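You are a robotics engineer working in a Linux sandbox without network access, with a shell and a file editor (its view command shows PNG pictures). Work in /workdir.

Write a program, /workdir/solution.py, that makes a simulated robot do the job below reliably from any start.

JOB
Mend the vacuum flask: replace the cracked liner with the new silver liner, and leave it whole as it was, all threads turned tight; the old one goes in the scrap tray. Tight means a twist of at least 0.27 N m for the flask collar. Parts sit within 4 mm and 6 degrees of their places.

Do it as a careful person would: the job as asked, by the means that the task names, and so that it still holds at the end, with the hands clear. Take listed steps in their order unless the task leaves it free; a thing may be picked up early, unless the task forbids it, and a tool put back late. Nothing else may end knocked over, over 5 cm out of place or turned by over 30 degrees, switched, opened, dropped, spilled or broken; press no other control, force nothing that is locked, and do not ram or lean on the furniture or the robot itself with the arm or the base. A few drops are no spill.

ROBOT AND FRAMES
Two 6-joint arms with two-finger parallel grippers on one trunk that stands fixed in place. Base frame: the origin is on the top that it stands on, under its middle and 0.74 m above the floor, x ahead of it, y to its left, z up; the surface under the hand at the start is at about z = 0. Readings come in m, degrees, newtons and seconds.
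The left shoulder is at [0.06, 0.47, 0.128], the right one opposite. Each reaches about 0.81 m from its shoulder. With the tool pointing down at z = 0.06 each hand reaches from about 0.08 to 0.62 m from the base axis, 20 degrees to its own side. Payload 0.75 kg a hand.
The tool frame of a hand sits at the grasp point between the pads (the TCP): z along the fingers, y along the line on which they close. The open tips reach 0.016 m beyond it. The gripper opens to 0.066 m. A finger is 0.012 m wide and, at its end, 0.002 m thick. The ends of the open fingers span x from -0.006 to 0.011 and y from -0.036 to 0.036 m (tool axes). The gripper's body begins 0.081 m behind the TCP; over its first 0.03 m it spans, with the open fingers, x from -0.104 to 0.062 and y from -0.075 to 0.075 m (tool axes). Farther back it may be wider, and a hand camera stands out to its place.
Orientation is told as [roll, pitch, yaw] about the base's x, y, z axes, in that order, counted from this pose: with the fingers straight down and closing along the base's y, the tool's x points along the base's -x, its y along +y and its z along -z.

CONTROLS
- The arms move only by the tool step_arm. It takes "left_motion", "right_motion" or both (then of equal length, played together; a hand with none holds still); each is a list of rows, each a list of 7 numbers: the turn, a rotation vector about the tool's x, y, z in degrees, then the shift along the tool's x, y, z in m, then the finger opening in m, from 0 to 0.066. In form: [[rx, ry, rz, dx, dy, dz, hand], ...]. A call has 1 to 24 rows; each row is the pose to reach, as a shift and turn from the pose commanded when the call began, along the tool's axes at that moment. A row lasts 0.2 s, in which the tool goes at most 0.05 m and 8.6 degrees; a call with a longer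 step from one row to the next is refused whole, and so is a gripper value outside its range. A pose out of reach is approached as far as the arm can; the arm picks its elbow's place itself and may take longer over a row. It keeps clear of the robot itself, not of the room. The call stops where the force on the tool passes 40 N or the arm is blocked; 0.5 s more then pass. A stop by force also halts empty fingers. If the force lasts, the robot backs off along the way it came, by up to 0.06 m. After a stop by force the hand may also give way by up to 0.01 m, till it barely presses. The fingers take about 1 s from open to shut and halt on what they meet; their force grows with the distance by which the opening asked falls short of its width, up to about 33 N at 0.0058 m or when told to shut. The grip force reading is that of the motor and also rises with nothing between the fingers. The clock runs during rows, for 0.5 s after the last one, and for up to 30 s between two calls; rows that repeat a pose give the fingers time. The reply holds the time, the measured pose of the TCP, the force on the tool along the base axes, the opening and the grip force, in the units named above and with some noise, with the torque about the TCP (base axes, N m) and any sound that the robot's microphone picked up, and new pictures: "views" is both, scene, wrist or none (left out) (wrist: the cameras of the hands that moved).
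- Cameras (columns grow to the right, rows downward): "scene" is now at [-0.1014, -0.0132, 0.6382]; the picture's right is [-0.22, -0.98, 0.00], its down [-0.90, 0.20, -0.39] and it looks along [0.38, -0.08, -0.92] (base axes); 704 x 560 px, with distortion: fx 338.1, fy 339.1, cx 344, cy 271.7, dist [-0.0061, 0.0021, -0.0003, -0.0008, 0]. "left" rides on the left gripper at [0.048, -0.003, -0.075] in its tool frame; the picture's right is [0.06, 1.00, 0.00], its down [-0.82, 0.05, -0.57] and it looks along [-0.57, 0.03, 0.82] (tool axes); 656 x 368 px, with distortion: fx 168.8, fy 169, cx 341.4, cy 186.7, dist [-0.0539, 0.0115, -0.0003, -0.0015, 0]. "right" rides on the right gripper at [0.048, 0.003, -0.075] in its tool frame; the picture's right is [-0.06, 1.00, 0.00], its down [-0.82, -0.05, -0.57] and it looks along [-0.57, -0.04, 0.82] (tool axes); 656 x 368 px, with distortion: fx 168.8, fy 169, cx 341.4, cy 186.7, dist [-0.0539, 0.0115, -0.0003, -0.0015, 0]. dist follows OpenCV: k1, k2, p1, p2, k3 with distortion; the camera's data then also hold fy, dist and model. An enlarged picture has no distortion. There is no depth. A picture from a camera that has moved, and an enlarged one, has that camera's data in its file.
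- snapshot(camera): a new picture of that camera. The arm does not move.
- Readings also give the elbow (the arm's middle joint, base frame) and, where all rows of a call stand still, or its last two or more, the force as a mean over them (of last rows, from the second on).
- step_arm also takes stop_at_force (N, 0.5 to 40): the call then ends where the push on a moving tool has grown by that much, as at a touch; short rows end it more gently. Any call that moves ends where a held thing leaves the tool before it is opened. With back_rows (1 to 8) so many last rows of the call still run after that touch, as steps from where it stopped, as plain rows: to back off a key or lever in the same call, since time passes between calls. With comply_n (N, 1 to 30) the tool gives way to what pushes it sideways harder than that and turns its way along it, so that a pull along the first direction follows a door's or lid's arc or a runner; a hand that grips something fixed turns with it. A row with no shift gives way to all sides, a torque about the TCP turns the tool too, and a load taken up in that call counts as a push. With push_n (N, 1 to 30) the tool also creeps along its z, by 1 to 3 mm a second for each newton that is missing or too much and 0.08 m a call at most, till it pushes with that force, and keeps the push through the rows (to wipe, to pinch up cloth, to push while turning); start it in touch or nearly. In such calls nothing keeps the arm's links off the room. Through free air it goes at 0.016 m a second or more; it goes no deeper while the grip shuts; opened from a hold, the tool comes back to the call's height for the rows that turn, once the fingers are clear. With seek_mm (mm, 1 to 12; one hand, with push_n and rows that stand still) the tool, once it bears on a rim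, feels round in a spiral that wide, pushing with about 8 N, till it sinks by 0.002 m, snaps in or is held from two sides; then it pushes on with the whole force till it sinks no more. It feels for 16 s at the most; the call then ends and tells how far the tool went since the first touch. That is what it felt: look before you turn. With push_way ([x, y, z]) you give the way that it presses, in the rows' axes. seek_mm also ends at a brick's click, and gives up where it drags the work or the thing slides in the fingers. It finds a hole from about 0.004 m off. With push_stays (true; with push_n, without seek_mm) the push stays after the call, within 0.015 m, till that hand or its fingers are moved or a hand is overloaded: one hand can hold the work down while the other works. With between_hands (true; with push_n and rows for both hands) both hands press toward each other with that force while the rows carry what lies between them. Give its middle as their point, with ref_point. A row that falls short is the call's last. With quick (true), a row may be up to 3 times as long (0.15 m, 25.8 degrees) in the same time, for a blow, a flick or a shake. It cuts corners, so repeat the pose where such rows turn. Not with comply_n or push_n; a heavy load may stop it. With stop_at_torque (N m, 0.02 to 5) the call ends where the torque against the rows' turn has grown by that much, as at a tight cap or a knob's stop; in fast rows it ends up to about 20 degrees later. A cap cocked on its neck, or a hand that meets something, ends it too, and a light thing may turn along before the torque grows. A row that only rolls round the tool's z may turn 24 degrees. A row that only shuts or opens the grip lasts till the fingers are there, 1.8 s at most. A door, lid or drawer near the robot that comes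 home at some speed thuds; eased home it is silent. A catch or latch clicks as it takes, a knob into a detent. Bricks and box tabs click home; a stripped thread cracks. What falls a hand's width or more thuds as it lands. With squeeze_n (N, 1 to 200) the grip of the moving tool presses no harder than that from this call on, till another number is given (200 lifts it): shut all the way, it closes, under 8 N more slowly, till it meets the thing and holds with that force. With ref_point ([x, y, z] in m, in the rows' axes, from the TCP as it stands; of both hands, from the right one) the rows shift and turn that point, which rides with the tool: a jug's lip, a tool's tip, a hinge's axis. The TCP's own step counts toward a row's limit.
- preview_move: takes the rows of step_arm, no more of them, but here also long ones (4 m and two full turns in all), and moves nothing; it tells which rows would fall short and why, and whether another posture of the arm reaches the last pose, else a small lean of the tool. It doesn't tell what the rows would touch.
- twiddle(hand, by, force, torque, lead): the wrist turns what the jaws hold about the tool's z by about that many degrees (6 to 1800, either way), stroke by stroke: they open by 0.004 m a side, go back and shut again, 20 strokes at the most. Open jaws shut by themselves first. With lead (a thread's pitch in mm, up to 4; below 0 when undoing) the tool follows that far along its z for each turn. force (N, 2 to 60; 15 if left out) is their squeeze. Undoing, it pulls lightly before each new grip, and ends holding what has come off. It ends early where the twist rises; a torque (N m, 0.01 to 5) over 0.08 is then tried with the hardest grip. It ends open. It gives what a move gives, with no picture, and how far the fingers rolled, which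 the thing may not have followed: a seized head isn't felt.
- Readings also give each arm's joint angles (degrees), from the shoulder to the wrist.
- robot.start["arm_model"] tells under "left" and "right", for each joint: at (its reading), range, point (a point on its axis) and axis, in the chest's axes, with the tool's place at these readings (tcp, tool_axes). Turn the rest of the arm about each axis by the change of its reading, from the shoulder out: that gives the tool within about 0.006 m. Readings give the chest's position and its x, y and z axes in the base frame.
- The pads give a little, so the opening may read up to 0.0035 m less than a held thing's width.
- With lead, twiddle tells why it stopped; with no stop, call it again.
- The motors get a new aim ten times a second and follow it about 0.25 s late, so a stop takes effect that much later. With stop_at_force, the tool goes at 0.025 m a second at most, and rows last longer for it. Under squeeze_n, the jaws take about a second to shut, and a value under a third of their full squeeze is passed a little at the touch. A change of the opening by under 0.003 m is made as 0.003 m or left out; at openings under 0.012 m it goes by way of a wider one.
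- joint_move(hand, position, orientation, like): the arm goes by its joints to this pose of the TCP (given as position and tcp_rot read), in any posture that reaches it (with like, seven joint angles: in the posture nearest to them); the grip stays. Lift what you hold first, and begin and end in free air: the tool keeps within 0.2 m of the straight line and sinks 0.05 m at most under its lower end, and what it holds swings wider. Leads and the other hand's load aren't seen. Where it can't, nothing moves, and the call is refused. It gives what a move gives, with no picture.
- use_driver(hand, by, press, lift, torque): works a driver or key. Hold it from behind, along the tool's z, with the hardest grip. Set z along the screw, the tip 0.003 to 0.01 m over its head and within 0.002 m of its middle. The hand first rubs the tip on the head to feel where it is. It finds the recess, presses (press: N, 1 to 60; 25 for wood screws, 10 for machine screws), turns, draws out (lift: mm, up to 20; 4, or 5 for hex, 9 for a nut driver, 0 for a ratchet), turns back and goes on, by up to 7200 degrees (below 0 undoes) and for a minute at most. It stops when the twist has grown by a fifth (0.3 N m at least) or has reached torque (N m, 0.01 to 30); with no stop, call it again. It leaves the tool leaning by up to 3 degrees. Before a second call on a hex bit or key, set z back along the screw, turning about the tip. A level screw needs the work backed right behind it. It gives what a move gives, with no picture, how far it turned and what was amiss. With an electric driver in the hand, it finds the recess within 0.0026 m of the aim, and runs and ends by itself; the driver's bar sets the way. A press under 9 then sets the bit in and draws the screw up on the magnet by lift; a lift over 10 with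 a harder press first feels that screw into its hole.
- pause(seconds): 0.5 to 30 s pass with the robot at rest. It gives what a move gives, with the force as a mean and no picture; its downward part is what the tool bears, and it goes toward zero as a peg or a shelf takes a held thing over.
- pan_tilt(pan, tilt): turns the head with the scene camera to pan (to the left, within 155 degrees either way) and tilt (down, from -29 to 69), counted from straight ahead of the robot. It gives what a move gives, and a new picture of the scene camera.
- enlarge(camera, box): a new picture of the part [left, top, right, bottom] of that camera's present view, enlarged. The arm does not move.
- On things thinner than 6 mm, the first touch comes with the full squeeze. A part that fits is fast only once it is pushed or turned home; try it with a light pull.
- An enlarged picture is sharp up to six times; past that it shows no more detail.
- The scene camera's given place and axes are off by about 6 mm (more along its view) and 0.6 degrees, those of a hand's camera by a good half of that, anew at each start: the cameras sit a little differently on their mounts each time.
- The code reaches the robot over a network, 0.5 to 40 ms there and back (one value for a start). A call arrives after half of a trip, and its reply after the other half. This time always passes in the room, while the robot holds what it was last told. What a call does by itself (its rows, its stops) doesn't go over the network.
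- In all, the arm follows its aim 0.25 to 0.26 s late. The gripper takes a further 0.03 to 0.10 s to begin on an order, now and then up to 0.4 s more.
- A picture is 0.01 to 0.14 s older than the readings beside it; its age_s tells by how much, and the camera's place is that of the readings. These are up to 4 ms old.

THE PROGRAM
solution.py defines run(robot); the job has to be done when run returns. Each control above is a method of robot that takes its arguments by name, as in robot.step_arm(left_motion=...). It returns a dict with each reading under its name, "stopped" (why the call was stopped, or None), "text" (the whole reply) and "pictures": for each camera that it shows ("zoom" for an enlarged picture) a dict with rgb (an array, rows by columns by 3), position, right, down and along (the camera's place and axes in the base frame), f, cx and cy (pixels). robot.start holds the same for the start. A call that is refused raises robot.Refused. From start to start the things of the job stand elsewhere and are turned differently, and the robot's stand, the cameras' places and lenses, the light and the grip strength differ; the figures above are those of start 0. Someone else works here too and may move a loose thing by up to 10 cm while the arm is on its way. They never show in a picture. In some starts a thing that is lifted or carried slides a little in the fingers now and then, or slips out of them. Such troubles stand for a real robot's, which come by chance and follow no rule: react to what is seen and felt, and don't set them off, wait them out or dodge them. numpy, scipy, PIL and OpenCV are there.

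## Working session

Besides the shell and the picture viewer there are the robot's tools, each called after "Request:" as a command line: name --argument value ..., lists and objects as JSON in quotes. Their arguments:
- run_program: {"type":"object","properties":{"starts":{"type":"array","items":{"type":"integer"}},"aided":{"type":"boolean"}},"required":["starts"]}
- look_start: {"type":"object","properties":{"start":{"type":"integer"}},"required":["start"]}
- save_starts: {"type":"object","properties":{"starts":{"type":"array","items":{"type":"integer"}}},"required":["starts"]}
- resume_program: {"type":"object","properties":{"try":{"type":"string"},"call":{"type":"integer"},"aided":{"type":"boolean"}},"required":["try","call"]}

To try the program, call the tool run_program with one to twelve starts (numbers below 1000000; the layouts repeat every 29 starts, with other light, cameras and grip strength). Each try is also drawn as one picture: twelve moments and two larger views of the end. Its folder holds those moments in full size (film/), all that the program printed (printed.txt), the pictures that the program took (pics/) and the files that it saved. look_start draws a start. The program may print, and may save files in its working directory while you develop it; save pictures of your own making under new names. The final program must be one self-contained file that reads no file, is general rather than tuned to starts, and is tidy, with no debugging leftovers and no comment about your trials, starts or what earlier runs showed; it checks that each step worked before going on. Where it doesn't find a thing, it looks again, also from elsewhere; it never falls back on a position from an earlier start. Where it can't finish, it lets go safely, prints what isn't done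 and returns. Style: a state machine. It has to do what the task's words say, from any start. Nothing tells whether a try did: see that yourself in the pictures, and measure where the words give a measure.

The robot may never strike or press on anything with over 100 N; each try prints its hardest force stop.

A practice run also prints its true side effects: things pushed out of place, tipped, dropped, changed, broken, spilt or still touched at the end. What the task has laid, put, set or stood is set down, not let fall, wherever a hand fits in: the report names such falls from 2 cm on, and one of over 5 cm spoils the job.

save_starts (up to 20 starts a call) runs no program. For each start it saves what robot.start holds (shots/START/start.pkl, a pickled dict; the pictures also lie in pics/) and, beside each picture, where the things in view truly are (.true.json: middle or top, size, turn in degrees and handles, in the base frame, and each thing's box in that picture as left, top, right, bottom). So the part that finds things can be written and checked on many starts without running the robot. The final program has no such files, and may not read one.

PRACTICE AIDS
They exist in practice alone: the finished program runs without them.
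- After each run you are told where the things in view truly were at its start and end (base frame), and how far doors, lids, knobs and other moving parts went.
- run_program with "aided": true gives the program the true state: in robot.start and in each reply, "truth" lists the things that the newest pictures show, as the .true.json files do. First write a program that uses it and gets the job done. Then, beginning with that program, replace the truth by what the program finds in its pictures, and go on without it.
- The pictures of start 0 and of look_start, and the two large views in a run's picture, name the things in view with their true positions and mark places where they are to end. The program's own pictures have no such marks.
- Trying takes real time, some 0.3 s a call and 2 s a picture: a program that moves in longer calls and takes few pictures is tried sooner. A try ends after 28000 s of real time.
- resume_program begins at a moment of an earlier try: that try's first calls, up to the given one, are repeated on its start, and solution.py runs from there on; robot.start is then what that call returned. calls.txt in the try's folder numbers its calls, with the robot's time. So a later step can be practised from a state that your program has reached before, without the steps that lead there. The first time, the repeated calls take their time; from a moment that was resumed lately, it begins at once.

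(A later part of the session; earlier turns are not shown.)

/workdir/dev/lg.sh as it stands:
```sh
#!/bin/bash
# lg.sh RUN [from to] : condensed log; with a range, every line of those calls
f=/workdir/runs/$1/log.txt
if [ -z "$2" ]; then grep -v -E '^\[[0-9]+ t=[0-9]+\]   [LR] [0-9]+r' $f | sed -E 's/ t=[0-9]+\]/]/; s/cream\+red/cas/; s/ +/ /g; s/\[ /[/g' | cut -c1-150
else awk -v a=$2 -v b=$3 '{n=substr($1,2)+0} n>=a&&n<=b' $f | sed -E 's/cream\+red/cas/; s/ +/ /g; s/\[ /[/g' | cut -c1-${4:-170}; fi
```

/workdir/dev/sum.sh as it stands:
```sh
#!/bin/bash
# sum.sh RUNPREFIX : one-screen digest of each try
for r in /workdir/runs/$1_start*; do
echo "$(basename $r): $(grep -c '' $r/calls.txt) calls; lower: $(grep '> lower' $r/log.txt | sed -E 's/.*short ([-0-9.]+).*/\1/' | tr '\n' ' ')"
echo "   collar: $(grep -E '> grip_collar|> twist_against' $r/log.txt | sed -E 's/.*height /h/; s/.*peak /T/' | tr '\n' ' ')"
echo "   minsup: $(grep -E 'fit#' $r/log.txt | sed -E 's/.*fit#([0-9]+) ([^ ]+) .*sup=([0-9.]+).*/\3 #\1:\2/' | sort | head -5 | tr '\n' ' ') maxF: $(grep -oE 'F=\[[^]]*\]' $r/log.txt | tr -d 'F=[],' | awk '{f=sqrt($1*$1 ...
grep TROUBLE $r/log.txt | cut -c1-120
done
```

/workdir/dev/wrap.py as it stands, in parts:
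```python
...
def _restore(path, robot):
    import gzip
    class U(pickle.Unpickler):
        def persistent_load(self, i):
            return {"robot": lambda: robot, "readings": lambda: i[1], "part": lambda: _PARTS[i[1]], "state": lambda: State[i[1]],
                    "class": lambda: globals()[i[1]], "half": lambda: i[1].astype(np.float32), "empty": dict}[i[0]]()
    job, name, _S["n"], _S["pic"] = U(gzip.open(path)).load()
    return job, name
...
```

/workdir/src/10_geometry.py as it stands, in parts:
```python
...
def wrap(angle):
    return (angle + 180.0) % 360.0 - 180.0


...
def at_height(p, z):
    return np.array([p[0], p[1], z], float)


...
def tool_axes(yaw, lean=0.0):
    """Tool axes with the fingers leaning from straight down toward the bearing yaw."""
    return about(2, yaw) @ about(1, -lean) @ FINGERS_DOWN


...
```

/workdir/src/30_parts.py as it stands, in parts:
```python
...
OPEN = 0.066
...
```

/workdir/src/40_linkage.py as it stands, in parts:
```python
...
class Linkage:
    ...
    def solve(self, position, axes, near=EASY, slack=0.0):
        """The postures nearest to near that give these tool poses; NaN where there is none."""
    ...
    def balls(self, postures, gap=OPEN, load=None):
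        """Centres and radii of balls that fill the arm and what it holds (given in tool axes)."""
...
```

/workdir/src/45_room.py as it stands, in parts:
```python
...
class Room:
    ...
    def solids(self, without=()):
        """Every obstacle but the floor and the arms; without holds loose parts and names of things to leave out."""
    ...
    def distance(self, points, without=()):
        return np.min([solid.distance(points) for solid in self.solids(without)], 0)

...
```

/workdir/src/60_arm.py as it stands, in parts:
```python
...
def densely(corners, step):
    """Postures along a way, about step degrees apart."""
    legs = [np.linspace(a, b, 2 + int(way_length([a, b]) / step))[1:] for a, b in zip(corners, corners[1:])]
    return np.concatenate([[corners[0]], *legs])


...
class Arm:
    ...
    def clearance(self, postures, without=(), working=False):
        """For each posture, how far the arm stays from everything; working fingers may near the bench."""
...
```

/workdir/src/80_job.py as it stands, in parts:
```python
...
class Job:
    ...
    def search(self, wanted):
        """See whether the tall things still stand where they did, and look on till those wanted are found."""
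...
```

```bash
cd /workdir; dev/sum.sh 051 | cut -c1-200
```

```text
051_start12: 771 calls; lower: 0.4 -0.5 -0.2 -0.7 0.7 1.1 3.3 0.5 2.0 1.3 0.7 0.7 
   collar: h0.0 h2.4 h6.3 h9.5 T0.12 h4.7 T0.14 h2.3 T0.33 h0.1 T0.64 
   minsup: 0.13 #108:tarnish 0.15 #107:tarnish 0.15 #60:tarnish 0.15 #61:tarnish 0.15 #74:tarnish  maxF: 32 pop,snap,
051_start13: 235 calls; lower: -0.5 -1.2 -2.4 
   collar: 
   minsup: 0.48 #28:red 0.64 #11:cream+red+orange+cream+cork+red 0.64 #1:cream+red+orange+cream+cork+red 0.64 #3:cream+red+cream+red 0.65 #16:cream+red+orange+cream+cork+red  maxF: 16 pop,
[47 t=100] !! TROUBLE the left arm was stopped in row 17 (left hand): the held thing left the tool; the commanded pose i
[178 t=296] !! TROUBLE the left arm finds no free way
[183 t=303] !! TROUBLE the left arm finds no free way
[188 t=311] !! TROUBLE the left arm finds no free way
[193 t=318] !! TROUBLE the left arm finds no free way
[198 t=325] !! TROUBLE the left arm finds no free way
[203 t=332] !! TROUBLE the left arm finds no free way
[208 t=339] !! TROUBLE the left arm finds no free way
[213 t=346] !! TROUBLE the left arm finds no free way
[217 t=351] !! TROUBLE the left arm finds no free way
[221 t=356] !! TROUBLE the left arm finds no free way
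[225 t=361] !! TROUBLE the left arm finds no free way
051_start14: 872 calls; lower: 0.4 0.5 -0.0 -0.9 0.1 1.0 2.0 -0.6 -1.9 2.0 1.5 -0.2 
   collar: h0.0 h3.7 h6.8 h8.2 T0.12 h5.7 T0.12 h1.1 T0.31 h-0.1 T0.59 
   minsup: 0.52 #67:cream+red 0.55 #51:cream+red 0.56 #49:cream+red 0.57 #43:cream+red 0.58 #100:red  maxF: 27 pop,snap,
[324 t=569] !! TROUBLE the right arm was stopped in row 4 (right hand): the held thing left the tool; the commanded pose
051_start15: 818 calls; lower: 0.3 0.4 0.3 -0.0 0.6 1.3 5.3 1.7 1.5 -1.1 0.5 1.0 -0.3 
   collar: h0.0 h2.1 h5.6 h7.9 h8.0 T0.12 h4.5 T0.12 h1.9 T0.33 h0.2 T0.60 
   minsup: 0.50 #23:red 0.51 #95:red 0.54 #64:orange 0.56 #40:cream+red 0.57 #54:cream+red  maxF: 24 pop,snap,
051_start16: 829 calls; lower: 1.8 0.6 0.5 0.3 -0.5 1.2 2.0 -0.3 -1.2 1.0 0.7 0.8 1.1 
   collar: h0.0 h2.5 h5.9 h8.2 h8.2 T0.12 h4.4 T0.11 h1.0 T0.38 h0.2 T0.60 
   minsup: 0.17 #4:None 0.21 #2:None 0.25 #3:None 0.42 #82:orange 0.46 #74:cream+red  maxF: 23 pop,snap,
[17 t=43] !! TROUBLE the looks at the flask do not agree
051_start17: 833 calls; lower: -0.6 -0.3 -1.4 -2.3 -1.8 0.4 -0.1 -0.1 -1.2 16.8 16.4 1.0 1.9 -0.7 
   collar: h0.0 h3.6 h5.8 h8.2 h8.2 T0.12 h4.4 T0.12 h1.0 T0.36 h0.2 T0.67 
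   minsup: 0.52 #23:red 0.52 #95:red 0.60 #71:cream+red 0.63 #36:cream 0.63 #54:cream+red  maxF: 25 pop,snap,
051_start18: 859 calls; lower: -1.0 -1.5 -1.7 -2.0 -2.7 -0.6 -0.5 -1.2 1.2 -0.9 0.5 0.7 -0.9 
   collar: h0.0 h2.3 h5.5 h8.1 h9.3 T0.13 h5.7 T0.13 h2.2 T0.37 h0.2 T0.71 
   minsup: 0.55 #54:cream+red 0.61 #81:cream+red 0.62 #103:red 0.62 #64:cream+red 0.67 #89:cream  maxF: 26 pop,snap,
[72 t=136] !! TROUBLE the fingers met something on their way round the flask
051_start19: 801 calls; lower: 0.4 0.3 0.4 -0.5 -1.7 1.5 2.4 -1.7 -1.0 0.4 1.1 0.2 
   collar: h0.0 h3.6 h6.9 h7.9 T0.13 h4.8 T0.12 h0.9 T0.54 h0.1 T0.65 
   minsup: 0.54 #23:red 0.54 #99:red 0.56 #60:cream+red 0.62 #50:cream+red 0.63 #66:cream+red  maxF: 23 pop,snap,
[245 t=429] !! TROUBLE the seal has left the fingers
051_start8: 802 calls; lower: -0.1 0.0 -0.4 -1.6 0.6 1.1 -0.0 -0.3 -0.9 -0.1 0.4 0.1 
   collar: h0.0 h1.8 h5.6 h7.4 h8.7 T0.13 h5.5 T0.14 h1.8 T0.33 h0.1 T0.70 
   minsup: 0.46 #60:cream+red 0.46 #69:orange 0.55 #23:red 0.55 #93:red 0.61 #71:cream+red  maxF: 23 pop,snap,
051_start9: 764 calls; lower: -1.0 -0.2 -0.9 -1.2 -0.6 1.0 1.8 -0.7 -1.1 0.8 1.3 -0.6 
   collar: h0.0 h3.1 h5.8 h8.3 h7.8 T0.13 h4.5 T0.14 h1.0 T0.35 h0.2 T0.77 
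   minsup: 0.62 #23:red 0.62 #54:cream+red 0.64 #60:cream+red 0.64 #93:red 0.67 #44:cream+red  maxF: 27 pop,snap,
```

View /workdir/runs/051_start13/film.png

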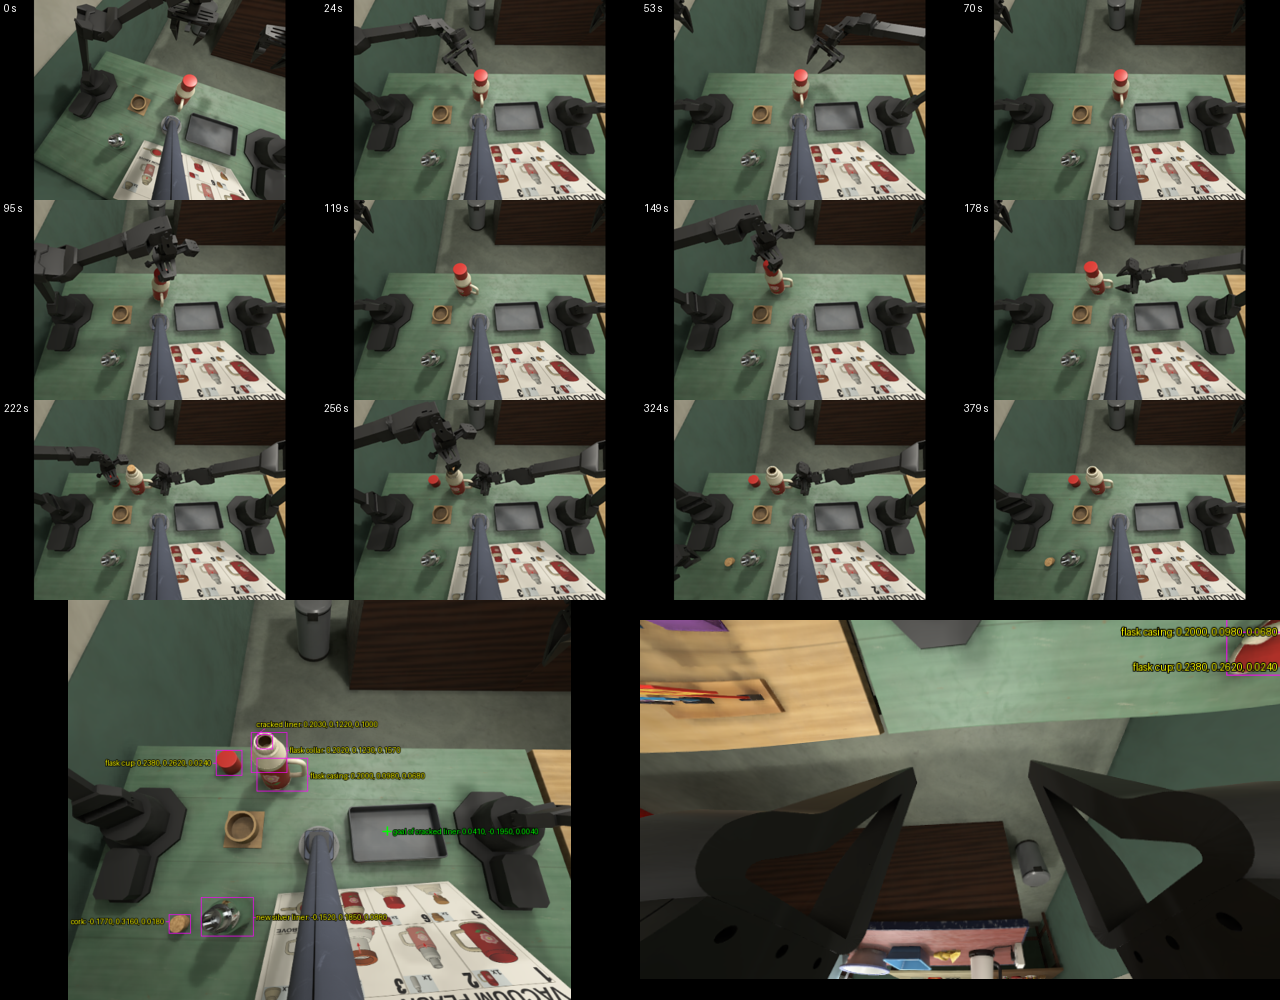

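```bash
cd /workdir; f(){ dev/lg.sh $1 $2 $3 200 | grep -v "feel short" | sed -E 's/\{.*\}//' | cut -c1-150; }; echo S13; f 051_start13 42 52; f 051_start13 160 183 | grep -v " L 4r";  echo S14; f 051_start14 318 328; echo S16; f 051_start16 1 18 | grep -v " [LR] "; echo S18; f 051_start18 62 72; echo S19;  f 051_start19 232 246
```

```text
S13
[42 t=90] L 4r p=[163.4 -1.2 215.8] q=[77. 27.6 53. 1.5 100.9 2.6] F=[1.2, -7.9, 1.5] Mz=0.01 gap=66.0/0 
[43 t=91] L 4r p=[163.6 -1.6 208.6] q=[77. 27.6 54.4 1.5 99.7 2.4] F=[2.4, -13.4, 4.9] Mz=-0.02 gap=66.0/0 
[44 t=93] L 1r p=[164.4 -1.2 208.6] q=[76.9 27.2 55. 1.6 99.2 2.3] F=[0.6, -2.6, 0.2] Mz=0.02 gap=57.1/33  
[45 t=94] L 6r p=[164.6 -2.1 224.1] q=[76.8 28.6 49.8 1.7 103.4 2.3] F=[-3.4, 10.0, -7.9] Mz=-0.01 gap=57.1/33 
[46 t=94] fit#15 cas+cream+red top=[158.7 -6. 231.1] d=[-0.8 0.4 0.7] ax=[-0.3 -0.1] sup=0.75 sc=0.66
[46 t=94] > check_hold flask touch@[3.1 -1.1 8.1] tilt [0.1 -0.5]
[47 t=100] L 20r p=[202.3 114.6 237.7] q=[67.1 4.6 82.6 2.1 92.9 66.2] F=[1.0, -1.6, 1.6] Mz=0.0 gap=0.0/24 stopped in row 17 (left hand): the held th
[47 t=100] !! TROUBLE the left arm was stopped in row 17 (left hand): the held thing left the tool; the commanded pose is now the measured one
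[47 t=100] == RECOVER inside=['cracked liner', 'seal', 'collar', 'cork', 'cup']
[48 t=101] L 4r p=[202.4 114.5 238.1] q=[67.2 4.6 82.5 2. 92.9 66.3] F=[2.1, -1.8, -3.8] Mz=0.01 gap=0.0/24 
[49 t=102] L 4r p=[202.5 114.3 238.5] q=[67.2 4.5 82.5 2. 92.9 66.3] F=[0.1, -1.5, -2.8] Mz=0.0 gap=0.0/24 
[50 t=104] L 1r p=[202.5 114.2 238.9] q=[67.2 4.5 82.4 2. 92.9 66.3] F=[1.8, -3.5, -1.3] Mz=-0.01 gap=66.0/0  
[51 t=106] L 7r p=[201.4 117.2 293. ] q=[67.1 4.5 72. 2. 102. 66.3] F=[-3.7, 7.1, -5.1] Mz=-0.03 gap=66.0/0 
[52 t=107] L 4r p=[202.5 116.3 287.4] q=[67.1 5. 72.5 1.9 101.6 66.2] F=[-0.7, -0.4, 3.1] Mz=0.02 gap=66.0/0 
[160 t=266] L 5r p=[201.4 123.6 227.5] q=[67. 4. 85.3 1.6 92.6 7.6] F=[-2.5, 7.0, -5.1] Mz=0.02 gap=33.2/33 
[163 t=269] fit#33 cork top=[198.7 117. 235.3] d=[-1. -3.1 -0.7] ax=[1.6 -2.2] sup=0.88 sc=0.80
[163 t=269] > check_hold cork touch@[0.9 -0.9 7.2] tilt [-2.4 0.2]
[164 t=275] L 21r p=[-128.4 260.4 377.4] q=[132.3 -7.3 68.7 -0.5 119.3 11.4] F=[-3.5, -4.8, 5.8] Mz=-0.02 gap=33.0/33 
[165 t=280] L 20r p=[-172.4 319.6 57.4] q=[147.7 -5. 130.7 -1.1 54.4 13.5] F=[-1.0, -0.6, 4.0] Mz=0.01 gap=33.0/33 
[167 t=281] fit#34 cork top=[-180.7 316.1 54.4] d=[-1.6 -1.4 -0.2] ax=[-1.3 0.8] sup=0.90 sc=0.83
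[167 t=281] > check_hold cork touch@[-1.1 -0.9 7.4] tilt [-3. -0.8]
[168 t=283] L 5r p=[-170.7 320.6 45.8] q=[146.3 -4.5 132.9 1.4 50.5 11.6] F=[-0.3, 0.0, 4.8] Mz=0.02 gap=33.0/33 
[171 t=287] > lower short -2.4 target [-180. 320. 0.]
[173 t=290] L 1r p=[-171.7 320. 38.7] q=[146.3 -3.6 133.6 1.4 48.5 11.3] F=[-2.2, -0.7, -1.4] Mz=-0.03 gap=66.0/0  
[178 t=296] == SURVEY inside=['cracked liner', 'seal', 'collar']
[178 t=296] !! TROUBLE the left arm finds no free way
[178 t=296] == RECOVER inside=['cracked liner', 'seal', 'collar']
[181 t=301] L 1r p=[-169.8 320.9 62.8] q=[146.4 -7. 131.7 1.1 54. 11.4] F=[-1.4, 0.2, -1.1] Mz=-0.02 gap=66.0/0  
[182 t=303] L 8r p=[-168.6 324.4 106.9] q=[147. -12. 127.1 0.8 63.9 11.8] F=[-1.1, -1.8, -4.8] Mz=0.01 gap=66.0/0 
[183 t=303] L 1r p=[-168.8 324.3 107.2] q=[147. -12.1 127.1 0.8 63.9 11.8] F=[0.0, -1.3, -5.7] Mz=0.01 gap=66.0/0  
[183 t=303] == SURVEY inside=['cracked liner', 'seal', 'collar']
[183 t=303] !! TROUBLE the left arm finds no free way
[183 t=303] == RECOVER inside=['cracked liner', 'seal', 'collar']
S14
[318 t=560] R 4r p=[145.5 134.2 207.5] q=[84.1 24.2 70.1 -9.6 43.9 16.2] F=[-1.2, -0.9, -5.5] Mz=0.04 gap=35.6/33 
[319 t=562] R 4r p=[146. 133.8 216. ] q=[84.1 24.2 68.5 -9.3 45.8 15.8] F=[-0.1, 4.6, -2.7] Mz=-0.03 gap=35.6/34 
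[320 t=563] R 4r p=[146.5 133.7 222.1] q=[83.9 24.1 67.4 -8.6 46.9 15.1] F=[-0.3, -0.7, -5.7] Mz=0.01 gap=35.6/33 
[321 t=564] R 5r p=[145.4 133.7 230.8] q=[84. 24.1 65.7 -8.6 48.7 15.2] F=[1.4, 0.6, -5.9] Mz=0.03 gap=35.6/33 
[322 t=566] R 5r p=[144.6 133.9 237.7] q=[84. 24. 64.6 -8.1 49.7 14.4] F=[0.2, 2.2, -5.9] Mz=0.03 gap=35.6/33 
[323 t=568] R 5r p=[145. 133.8 248.7] q=[84.1 24. 62.7 -8.1 51.3 14.4] F=[0.2, -1.4, -6.5] Mz=0.05 gap=35.6/33 
[324 t=569] R 4r p=[145. 133.8 262.2] q=[84. 23.9 60.3 -7.7 53.3 13.8] F=[-0.3, -5.5, -3.3] Mz=-0.01 gap=0.0/25 stopped in row 4 (right hand): the hel
[324 t=569] !! TROUBLE the right arm was stopped in row 4 (right hand): the held thing left the tool; the commanded pose is now the measured one
[324 t=569] == RECOVER inside=[]
[325 t=571] L 4r p=[277.2 428.7 340.4] q=[12.9 -21.4 89.7 -2.6 112.7 14.6] F=[-0.8, -1.2, -1.5] Mz=-0.01 gap=66.1/0 
[326 t=572] L 4r p=[276.9 428.9 340.6] q=[12.9 -21.4 89.7 -2.6 112.8 14.6] F=[1.1, -1.0, -0.8] Mz=0.01 gap=66.1/0 
[327 t=573] L 1r p=[276.9 428.9 340.6] q=[12.9 -21.4 89.7 -2.6 112.8 14.6] F=[0.8, 0.6, -2.1] Mz=-0.04 gap=66.1/0  
[328 t=575] L 7r p=[275.2 428.1 386.3] q=[13.1 -17.9 77. -2.7 121.7 14.5] F=[-4.8, 0.9, -8.6] Mz=-0.04 gap=66.1/0 
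S16
[2 t=2] == SURVEY inside=['cracked liner', 'seal', 'collar', 'cork', 'cup']
[6 t=6] fit#1 cas+orange+cream+cork+red top=[92.5 -97.9 218.7] d=[-1.5 0.1 1.7] ax=[0.3 -0.3] sup=0.80 sc=0.73
[6 t=6] handle 256 q=0.73
[6 t=6] > find_flask True [92.7 -97.7 0. ] 256.0
[7 t=6] fit#2 None top=[564.1 185.4 170. ] d=[-1.9 -0.6 -6. ] ax=[-0.5 0.2] sup=0.21 sc=0.21
[8 t=6] fit#3 None top=[250.3 -390. 177.2] d=[12.3 -4. 1.2] ax=[-0.4 -0.8] sup=0.25 sc=0.22
[9 t=6] fit#4 None top=[132.1 -226.6 170.6] d=[2.1 -0.6 -5.4] ax=[0.3 0. ] sup=0.17 sc=0.17
[10 t=6] fit#5 None top=[331.5 -508.6 31.2] d=[6.5 0.6 -0.8] ax=[31.7 -47.7] sup=0.82 sc=0.77
[10 t=6] > find_part new liner True [233.9 -362. 32. ]
[10 t=6] == CALIBRATE inside=['cracked liner', 'seal', 'collar', 'cork', 'cup']
[13 t=33] fit#6 cas+cream+red top=[97.9 -98. 211.5] d=[5.2 -0.4 -5.5] ax=[-0.9 0.2] sup=0.77 sc=0.68
[13 t=33] > calibrate 0.28 [0. -0.3 -0.7 1. 0.9 0.1]
[15 t=38] fit#7 cas+cream+red top=[88.7 -96.1 220.7] d=[-4. 4. 3.7] ax=[-0.3 1.2] sup=0.83 sc=0.63
[15 t=38] > calibrate 1.55 [0.1 0.9 -1.9 0.8 0.7 -0.8]
[17 t=43] fit#8 cas+cream+red top=[95. -88. 225.3] d=[1.7 4.2 7. ] ax=[0.2 0.5] sup=0.82 sc=0.64
[17 t=43] > calibrate 2.38 [-0.1 -0.6 0.2 1.1 -0.2 -1.2]
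[17 t=43] !! TROUBLE the looks at the flask do not agree
[17 t=43] == RECOVER inside=['cracked liner', 'seal', 'collar', 'cork', 'cup']
S18
[62 t=118] fit#17 cas+orange+cream+cork+red top=[160.8 52.2 213.5] d=[-7.9 -8. -4.2] ax=[-0.4 0.6] sup=0.72 sc=0.71
[62 t=118] handle 260 q=0.78
[62 t=118] > find_flask True [168.7 60.2 0.7] 260.0
[63 t=118] fit#18 None top=[321.1 -386.7 180.1] d=[2.1 -7.2 5.1] ax=[-0.4 0.7] sup=0.77 sc=0.76
[63 t=118] > find_part new liner True [319. -379.5 -1. ]
[63 t=118] == BRING_FLASK inside=['cracked liner', 'seal', 'collar', 'cork', 'cup'] station=[80. -140. 0.] 52
[64 t=126] R 17r p=[163.2 47.5 274.3] q=[79.3 26.1 45.6 -1.5 91.6 4.5] F=[-2.1, -12.6, -6.2] Mz=0.02 gap=65.9/0 
[65 t=126] fit#19 cas+cream+red top=[160.1 63. 214.9] d=[-8.6 2.8 -2.9] ax=[-0.3 -0.3] sup=0.73 sc=0.62
[66 t=128] R 5r p=[154. 54.7 247.2] q=[80.4 26.2 50.6 -1.6 87.3 5.5] F=[-0.5, -1.5, 0.7] Mz=0.01 gap=65.9/0 
[67 t=130] R 4r p=[154. 55.4 248.5] q=[80.4 26.8 49.4 -1.5 88.1 5.5] F=[-0.8, -12.5, -6.7] Mz=0.02 gap=65.9/0 
[68 t=130] fit#20 cas+cream+red top=[160.3 62.4 215.3] d=[0.2 -0.6 0.4] ax=[-0.3 -0.3] sup=0.79 sc=0.65
[69 t=132] R 4r p=[154.7 55. 252.8] q=[80.3 26.3 49.5 -1.5 87.8 5.5] F=[2.2, 13.4, 6.2] Mz=-0.04 gap=65.9/0 
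[70 t=133] R 4r p=[155.2 54.3 246.4] q=[80.4 26.3 50.6 -1.7 87.3 5.4] F=[-2.4, -11.7, -6.8] Mz=0.0 gap=65.9/0 
[71 t=134] R 4r p=[154.5 55.7 249.6] q=[80.4 26.5 49.7 -1.5 87.7 5.5] F=[-0.7, -4.9, -2.0] Mz=0.0 gap=65.9/0 
[72 t=136] R 5r p=[154.6 56.9 248.3] q=[80.4 26.5 50. -1.5 87.1 5.5] F=[1.9, 12.9, 4.8] Mz=-0.03 gap=65.9/0 
[72 t=136] !! TROUBLE the fingers met something on their way round the flask
[72 t=136] == RECOVER inside=['cracked liner', 'seal', 'collar', 'cork', 'cup']
S19
[232 t=410] R 5r p=[155.7 -112.5 175.3] q=[74.9 2.5 97.1 0.1 79.8 -26.5] F=[0.2, -0.3, -4.4] Mz=-0.01 gap=50.3/3 
[233 t=411] R 4r p=[156.1 -111.7 179.1] q=[74.9 2.4 96.4 0.2 80.5 -26.5] F=[-0.8, 1.2, -4.9] Mz=0.02 gap=50.3/4 
[234 t=413] R 4r p=[156.6 -112. 182.1] q=[74.8 2.4 95.9 0.2 81.2 -26.5] F=[-0.6, -0.6, -6.0] Mz=0.01 gap=50.3/4 
[235 t=414] R 4r p=[156.4 -112.2 186.1] q=[74.8 2.3 95.3 0.2 81.9 -26.5] F=[0.8, -0.4, -6.2] Mz=0.03 gap=50.3/4 
[236 t=415] R 4r p=[155.9 -112.2 190.2] q=[75. 2. 94.9 0.1 82.4 -26.5] F=[1.7, 2.0, -3.5] Mz=-0.04 gap=50.3/4 
[237 t=417] R 4r p=[156. -111.9 194. ] q=[75. 1.9 94.2 0.1 83.1 -26.5] F=[-0.2, -0.5, -4.7] Mz=0.0 gap=50.3/4 
[238 t=418] R 4r p=[155.4 -112.3 198.1] q=[75. 1.8 93.6 0.2 83.9 -26.5] F=[0.2, 2.1, -2.2] Mz=0.03 gap=50.3/4 
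[239 t=420] R 4r p=[155.4 -112.1 202.6] q=[74.9 1.5 93.1 0.2 84.3 -26.5] F=[-0.1, 1.4, -4.5] Mz=-0.01 gap=50.2/4 
[240 t=422] R 4r p=[155.6 -112.3 205. ] q=[74.9 1.7 92.3 0.4 85.3 -26.6] F=[-0.4, -1.8, -0.7] Mz=0.03 gap=49.6/4 
[241 t=424] R 5r p=[155.8 -112.9 208.8] q=[74.9 1.5 91.8 0.1 85.8 -26.6] F=[1.1, 3.7, -4.0] Mz=-0.02 gap=47.7/3 
[242 t=426] R 4r p=[156.5 -111.7 214. ] q=[74.8 1.8 90.5 0.2 87. -26.6] F=[0.5, 2.3, 0.9] Mz=0.01 gap=28.1/0 stopped in row 4 (right hand): the held t
[243 t=428] R 5r p=[155.5 -112.6 224.2] q=[74.9 0.9 89.6 0.3 87.8 -26.6] F=[-1.0, -0.1, -5.2] Mz=-0.01 gap=3.4/0 
[244 t=429] R 1r p=[155.5 -112.6 225.1] q=[74.9 0.9 89.6 0.3 87.9 -26.6] F=[0.2, -0.2, -4.6] Mz=-0.01 gap=0.0/23  
[245 t=429] R 1r p=[155.5 -112.5 225.4] q=[74.9 0.9 89.5 0.3 87.9 -26.6] F=[0.4, -0.8, -4.7] Mz=-0.01 gap=0.0/23  
[245 t=429] !! TROUBLE the seal has left the fingers
[245 t=429] == RECOVER inside=['cracked liner']
[246 t=431] R 4r p=[155.5 -112.3 225.8] q=[74.9 0.8 89.4 0.3 87.9 -26.6] F=[0.6, 0.7, -3.9] Mz=0.03 gap=0.0/22 
```

```bash
cd /workdir; for r in runs/050_start* runs/051_start*; do echo -n "$(basename $r): "; awk '/== TAKE_OFF inside=\[.cracked liner., .seal.\]/{p=1} /> lower|== SCRAP|TROUBLE/{if(p&&/> lower/)print; if(p)exit} p' $r/log.txt | python3 -c "
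import sys,re
z0=None;out=[];last=None;top=None;off=None
for l in sys.stdin:
    m=re.search(r'tarnish\+orange top=\[ *(\S+) +(\S+) +([-0-9.]+)',l)
    if m: top=m.group(3)
    m=re.search(r'feel short (\S+)',l)
    if m and z0 is None: off=m.group(1)
    m=re.search(r'p=\[ *\S+ +\S+ +([-0-9.]+) *\].*gap=([0-9.]+)',l)
    if m:
        z,g=float(m.group(1)),float(m.group(2))
        if g<55 and z0 is None: z0=z; out.append('top %s short %s dz %.1f |'%(top,off,z-zl))
        zl=z
        if z0 and (last is None or abs(g-last)>0.7) and len(out)<8: out.append('%.0f:%.1f'%(z-z0,g)); last=g
    m=re.search(r'lower short (\S+)',l)
    if m: out.append('L'+m.group(1))
print(' '.join(out))"; done
```

```text
050_start11: top 189.4 short 0.3 dz -1.3 | 0:51.2 30:48.7 36:44.8 40:41.2 46:32.2 -130:30.0 L-0.0
050_start2: top 186.7 short 0.7 dz -2.5 | 0:51.8 4:49.9
050_start3: top 188. short -0.9 dz -0.7 | 0:51.4 30:48.3 39:39.3 44:31.3 102:30.0 L1.5
050_start4: top 187.9 short 1.0 dz -2.2 | 0:51.2 31:48.6 36:40.0 46:34.1 100:29.4 L-1.7
050_start5: top 188. short -1.8 dz -1.0 | 0:51.0 31:48.0 36:44.5 38:39.3 47:30.5 75:29.0 L-1.6
050_start7: top 188.4 short 0.0 dz -2.0 | 0:51.0 32:48.4 36:45.4 49:31.4 76:30.0 L-0.3
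050_start8: top 188.2 short -0.5 dz -1.6 | 0:51.2 32:48.7 36:42.8 37:40.9 47:30.7 L-1.5
050_start9: top 187.9 short 1.2 dz -2.0 | 0:50.2 32:47.0 38:38.8 47:31.4 72:28.9 L0.1
051_start12: 051_start13: 
051_start14: 051_start15: 051_start16: 051_start17: 051_start18: 051_start19: 051_start8: 051_start9: Traceback (most recent call last):
  File "<string>", line 12, in <module>
    if g<55 and z0 is None: z0=z; out.append('top %s short %s dz %.1f |'%(top,off,z-zl))
                                                                                    ^^
NameError: name 'zl' is not defined. Did you mean: 'z0'?
Traceback (most recent call last):
  File "<string>", line 12, in <module>
    if g<55 and z0 is None: z0=z; out.append('top %s short %s dz %.1f |'%(top,off,z-zl))
                                                                                    ^^
NameError: name 'zl' is not defined. Did you mean: 'z0'?
Traceback (most recent call last):
  File "<string>", line 12, in <module>
    if g<55 and z0 is None: z0=z; out.append('top %s short %s dz %.1f |'%(top,off,z-zl))
                                                                                    ^^
NameError: name 'zl' is not defined. Did you mean: 'z0'?
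Traceback (most recent call last):
  File "<string>", line 12, in <module>
    if g<55 and z0 is None: z0=z; out.append('top %s short %s dz %.1f |'%(top,off,z-zl))
                                                                                    ^^
NameError: name 'zl' is not defined. Did you mean: 'z0'?
Traceback (most recent call last):
  File "<string>", line 12, in <module>
    if g<55 and z0 is None: z0=z; out.append('top %s short %s dz %.1f |'%(top,off,z-zl))
                                                                                    ^^
NameError: name 'zl' is not defined. Did you mean: 'z0'?
Traceback (most recent call last):
  File "<string>", line 12, in <module>
    if g<55 and z0 is None: z0=z; out.append('top %s short %s dz %.1f |'%(top,off,z-zl))
                                                                                    ^^
NameError: name 'zl' is not defined. Did you mean: 'z0'?
Traceback (most recent call last):
  File "<string>", line 12, in <module>
    if g<55 and z0 is None: z0=z; out.append('top %s short %s dz %.1f |'%(top,off,z-zl))
                                                                                    ^^
NameError: name 'zl' is not defined. Did you mean: 'z0'?
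Traceback (most recent call last):
  File "<string>", line 12, in <module>
    if g<55 and z0 is None: z0=z; out.append('top %s short %s dz %.1f |'%(top,off,z-zl))
                                                                                    ^^
NameError: name 'zl' is not defined. Did you mean: 'z0'?
Traceback (most recent call last):
  File "<string>", line 12, in <module>
    if g<55 and z0 is None: z0=z; out.append('top %s short %s dz %.1f |'%(top,off,z-zl))
                                                                                    ^^
NameError: name 'zl' is not defined. Did you mean: 'z0'?
```

```bash
cd /workdir; cat > dev/off.py <<'EOF'
# exec it: loadjob(run, call) -> Job restored offline
import os; os.chdir('/tmp')
import subprocess
_src=''.join(open('/workdir/src/'+f).read() for f in sorted(os.listdir('/workdir/src')))+open('/workdir/dev/wrap.py').read()
exec(compile(_src,'sol','exec'))
os.chdir('/workdir')
def loadjob(run,call):
    class R: Refused=RuntimeError
    return _restore(f'/workdir/runs/{run}/job{call:04d}.pkl',R())[0]
EOF
cat > /tmp/t.py <<'EOF'
exec(open('/workdir/dev/off.py').read())
job=loadjob('051_start13',178); h=job.hands[0]; room=job.room
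print(h.posture, h.position*1000, room.bench, [ (w.middle*1000 if hasattr(w,'middle') else w) for w in room.walls], room.leaflet)
goal=h.link.solve(np.array([0.28,0.42,0.34]),tool_axes(0.0)); print(goal)
way=[h.posture,goal]
ps=densely(way,8.0); print(h.clearance(ps)*1000)
def why(p):
    c,r=h.link.balls(p,OPEN,None)
    for s in room.solids():
        d=s.distance(c)-r
        if d.min()<0.02: print('  solid',np.round(s[0],2),'ball',d.argmin(),round(d.min()*1000))
why(h.posture)
for z in (0.1,0.2,0.3,0.38):
    p=h.link.solve(at_height(h.position,z),h.axes,h.posture,slack=3); print(z,p,h.clearance(p[None])*1000); why(p)
EOF
python3 /tmp/t.py
```

```text
[-146.4    4.2  120.5   -1.2   54.   -11.5] [-174.6  320.    61.8] Patch(middle=array([-0.1, -0.1,  0. ]), yaw=np.float64(-0.375)) [array([ -42.7, 1070. ,  500. ]), array([-920. ,  -44.3,  500. ])] Patch(middle=array([-0.1, -0.1,  0. ]), yaw=np.float64(93.75))
[-11.6 -10.   78.1  -1.6 113.4 -12.2]
[18.2 18.8 -3.7 10.1 17.  20.  14.3  9.4  5.3  2.2  0.3 -0.2  0.7  3.1  7.2 12.8 20.1 28.8 39.1 49.8]
  solid [-0.2  0.3  0. ] ball 31 18
0.1 [-146.4    0.   116.4   -1.2   62.3  -11.4] [39.4]
0.2 [-146.4   -5.6  101.7   -1.2   82.6  -11.3] [23.8]
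0.3 [-146.4   -4.5   81.5   -1.2  101.7  -11.2] [26.8]
0.38 [-146.4    1.2   59.6   -1.2  117.9  -11.1] [42.6]
```

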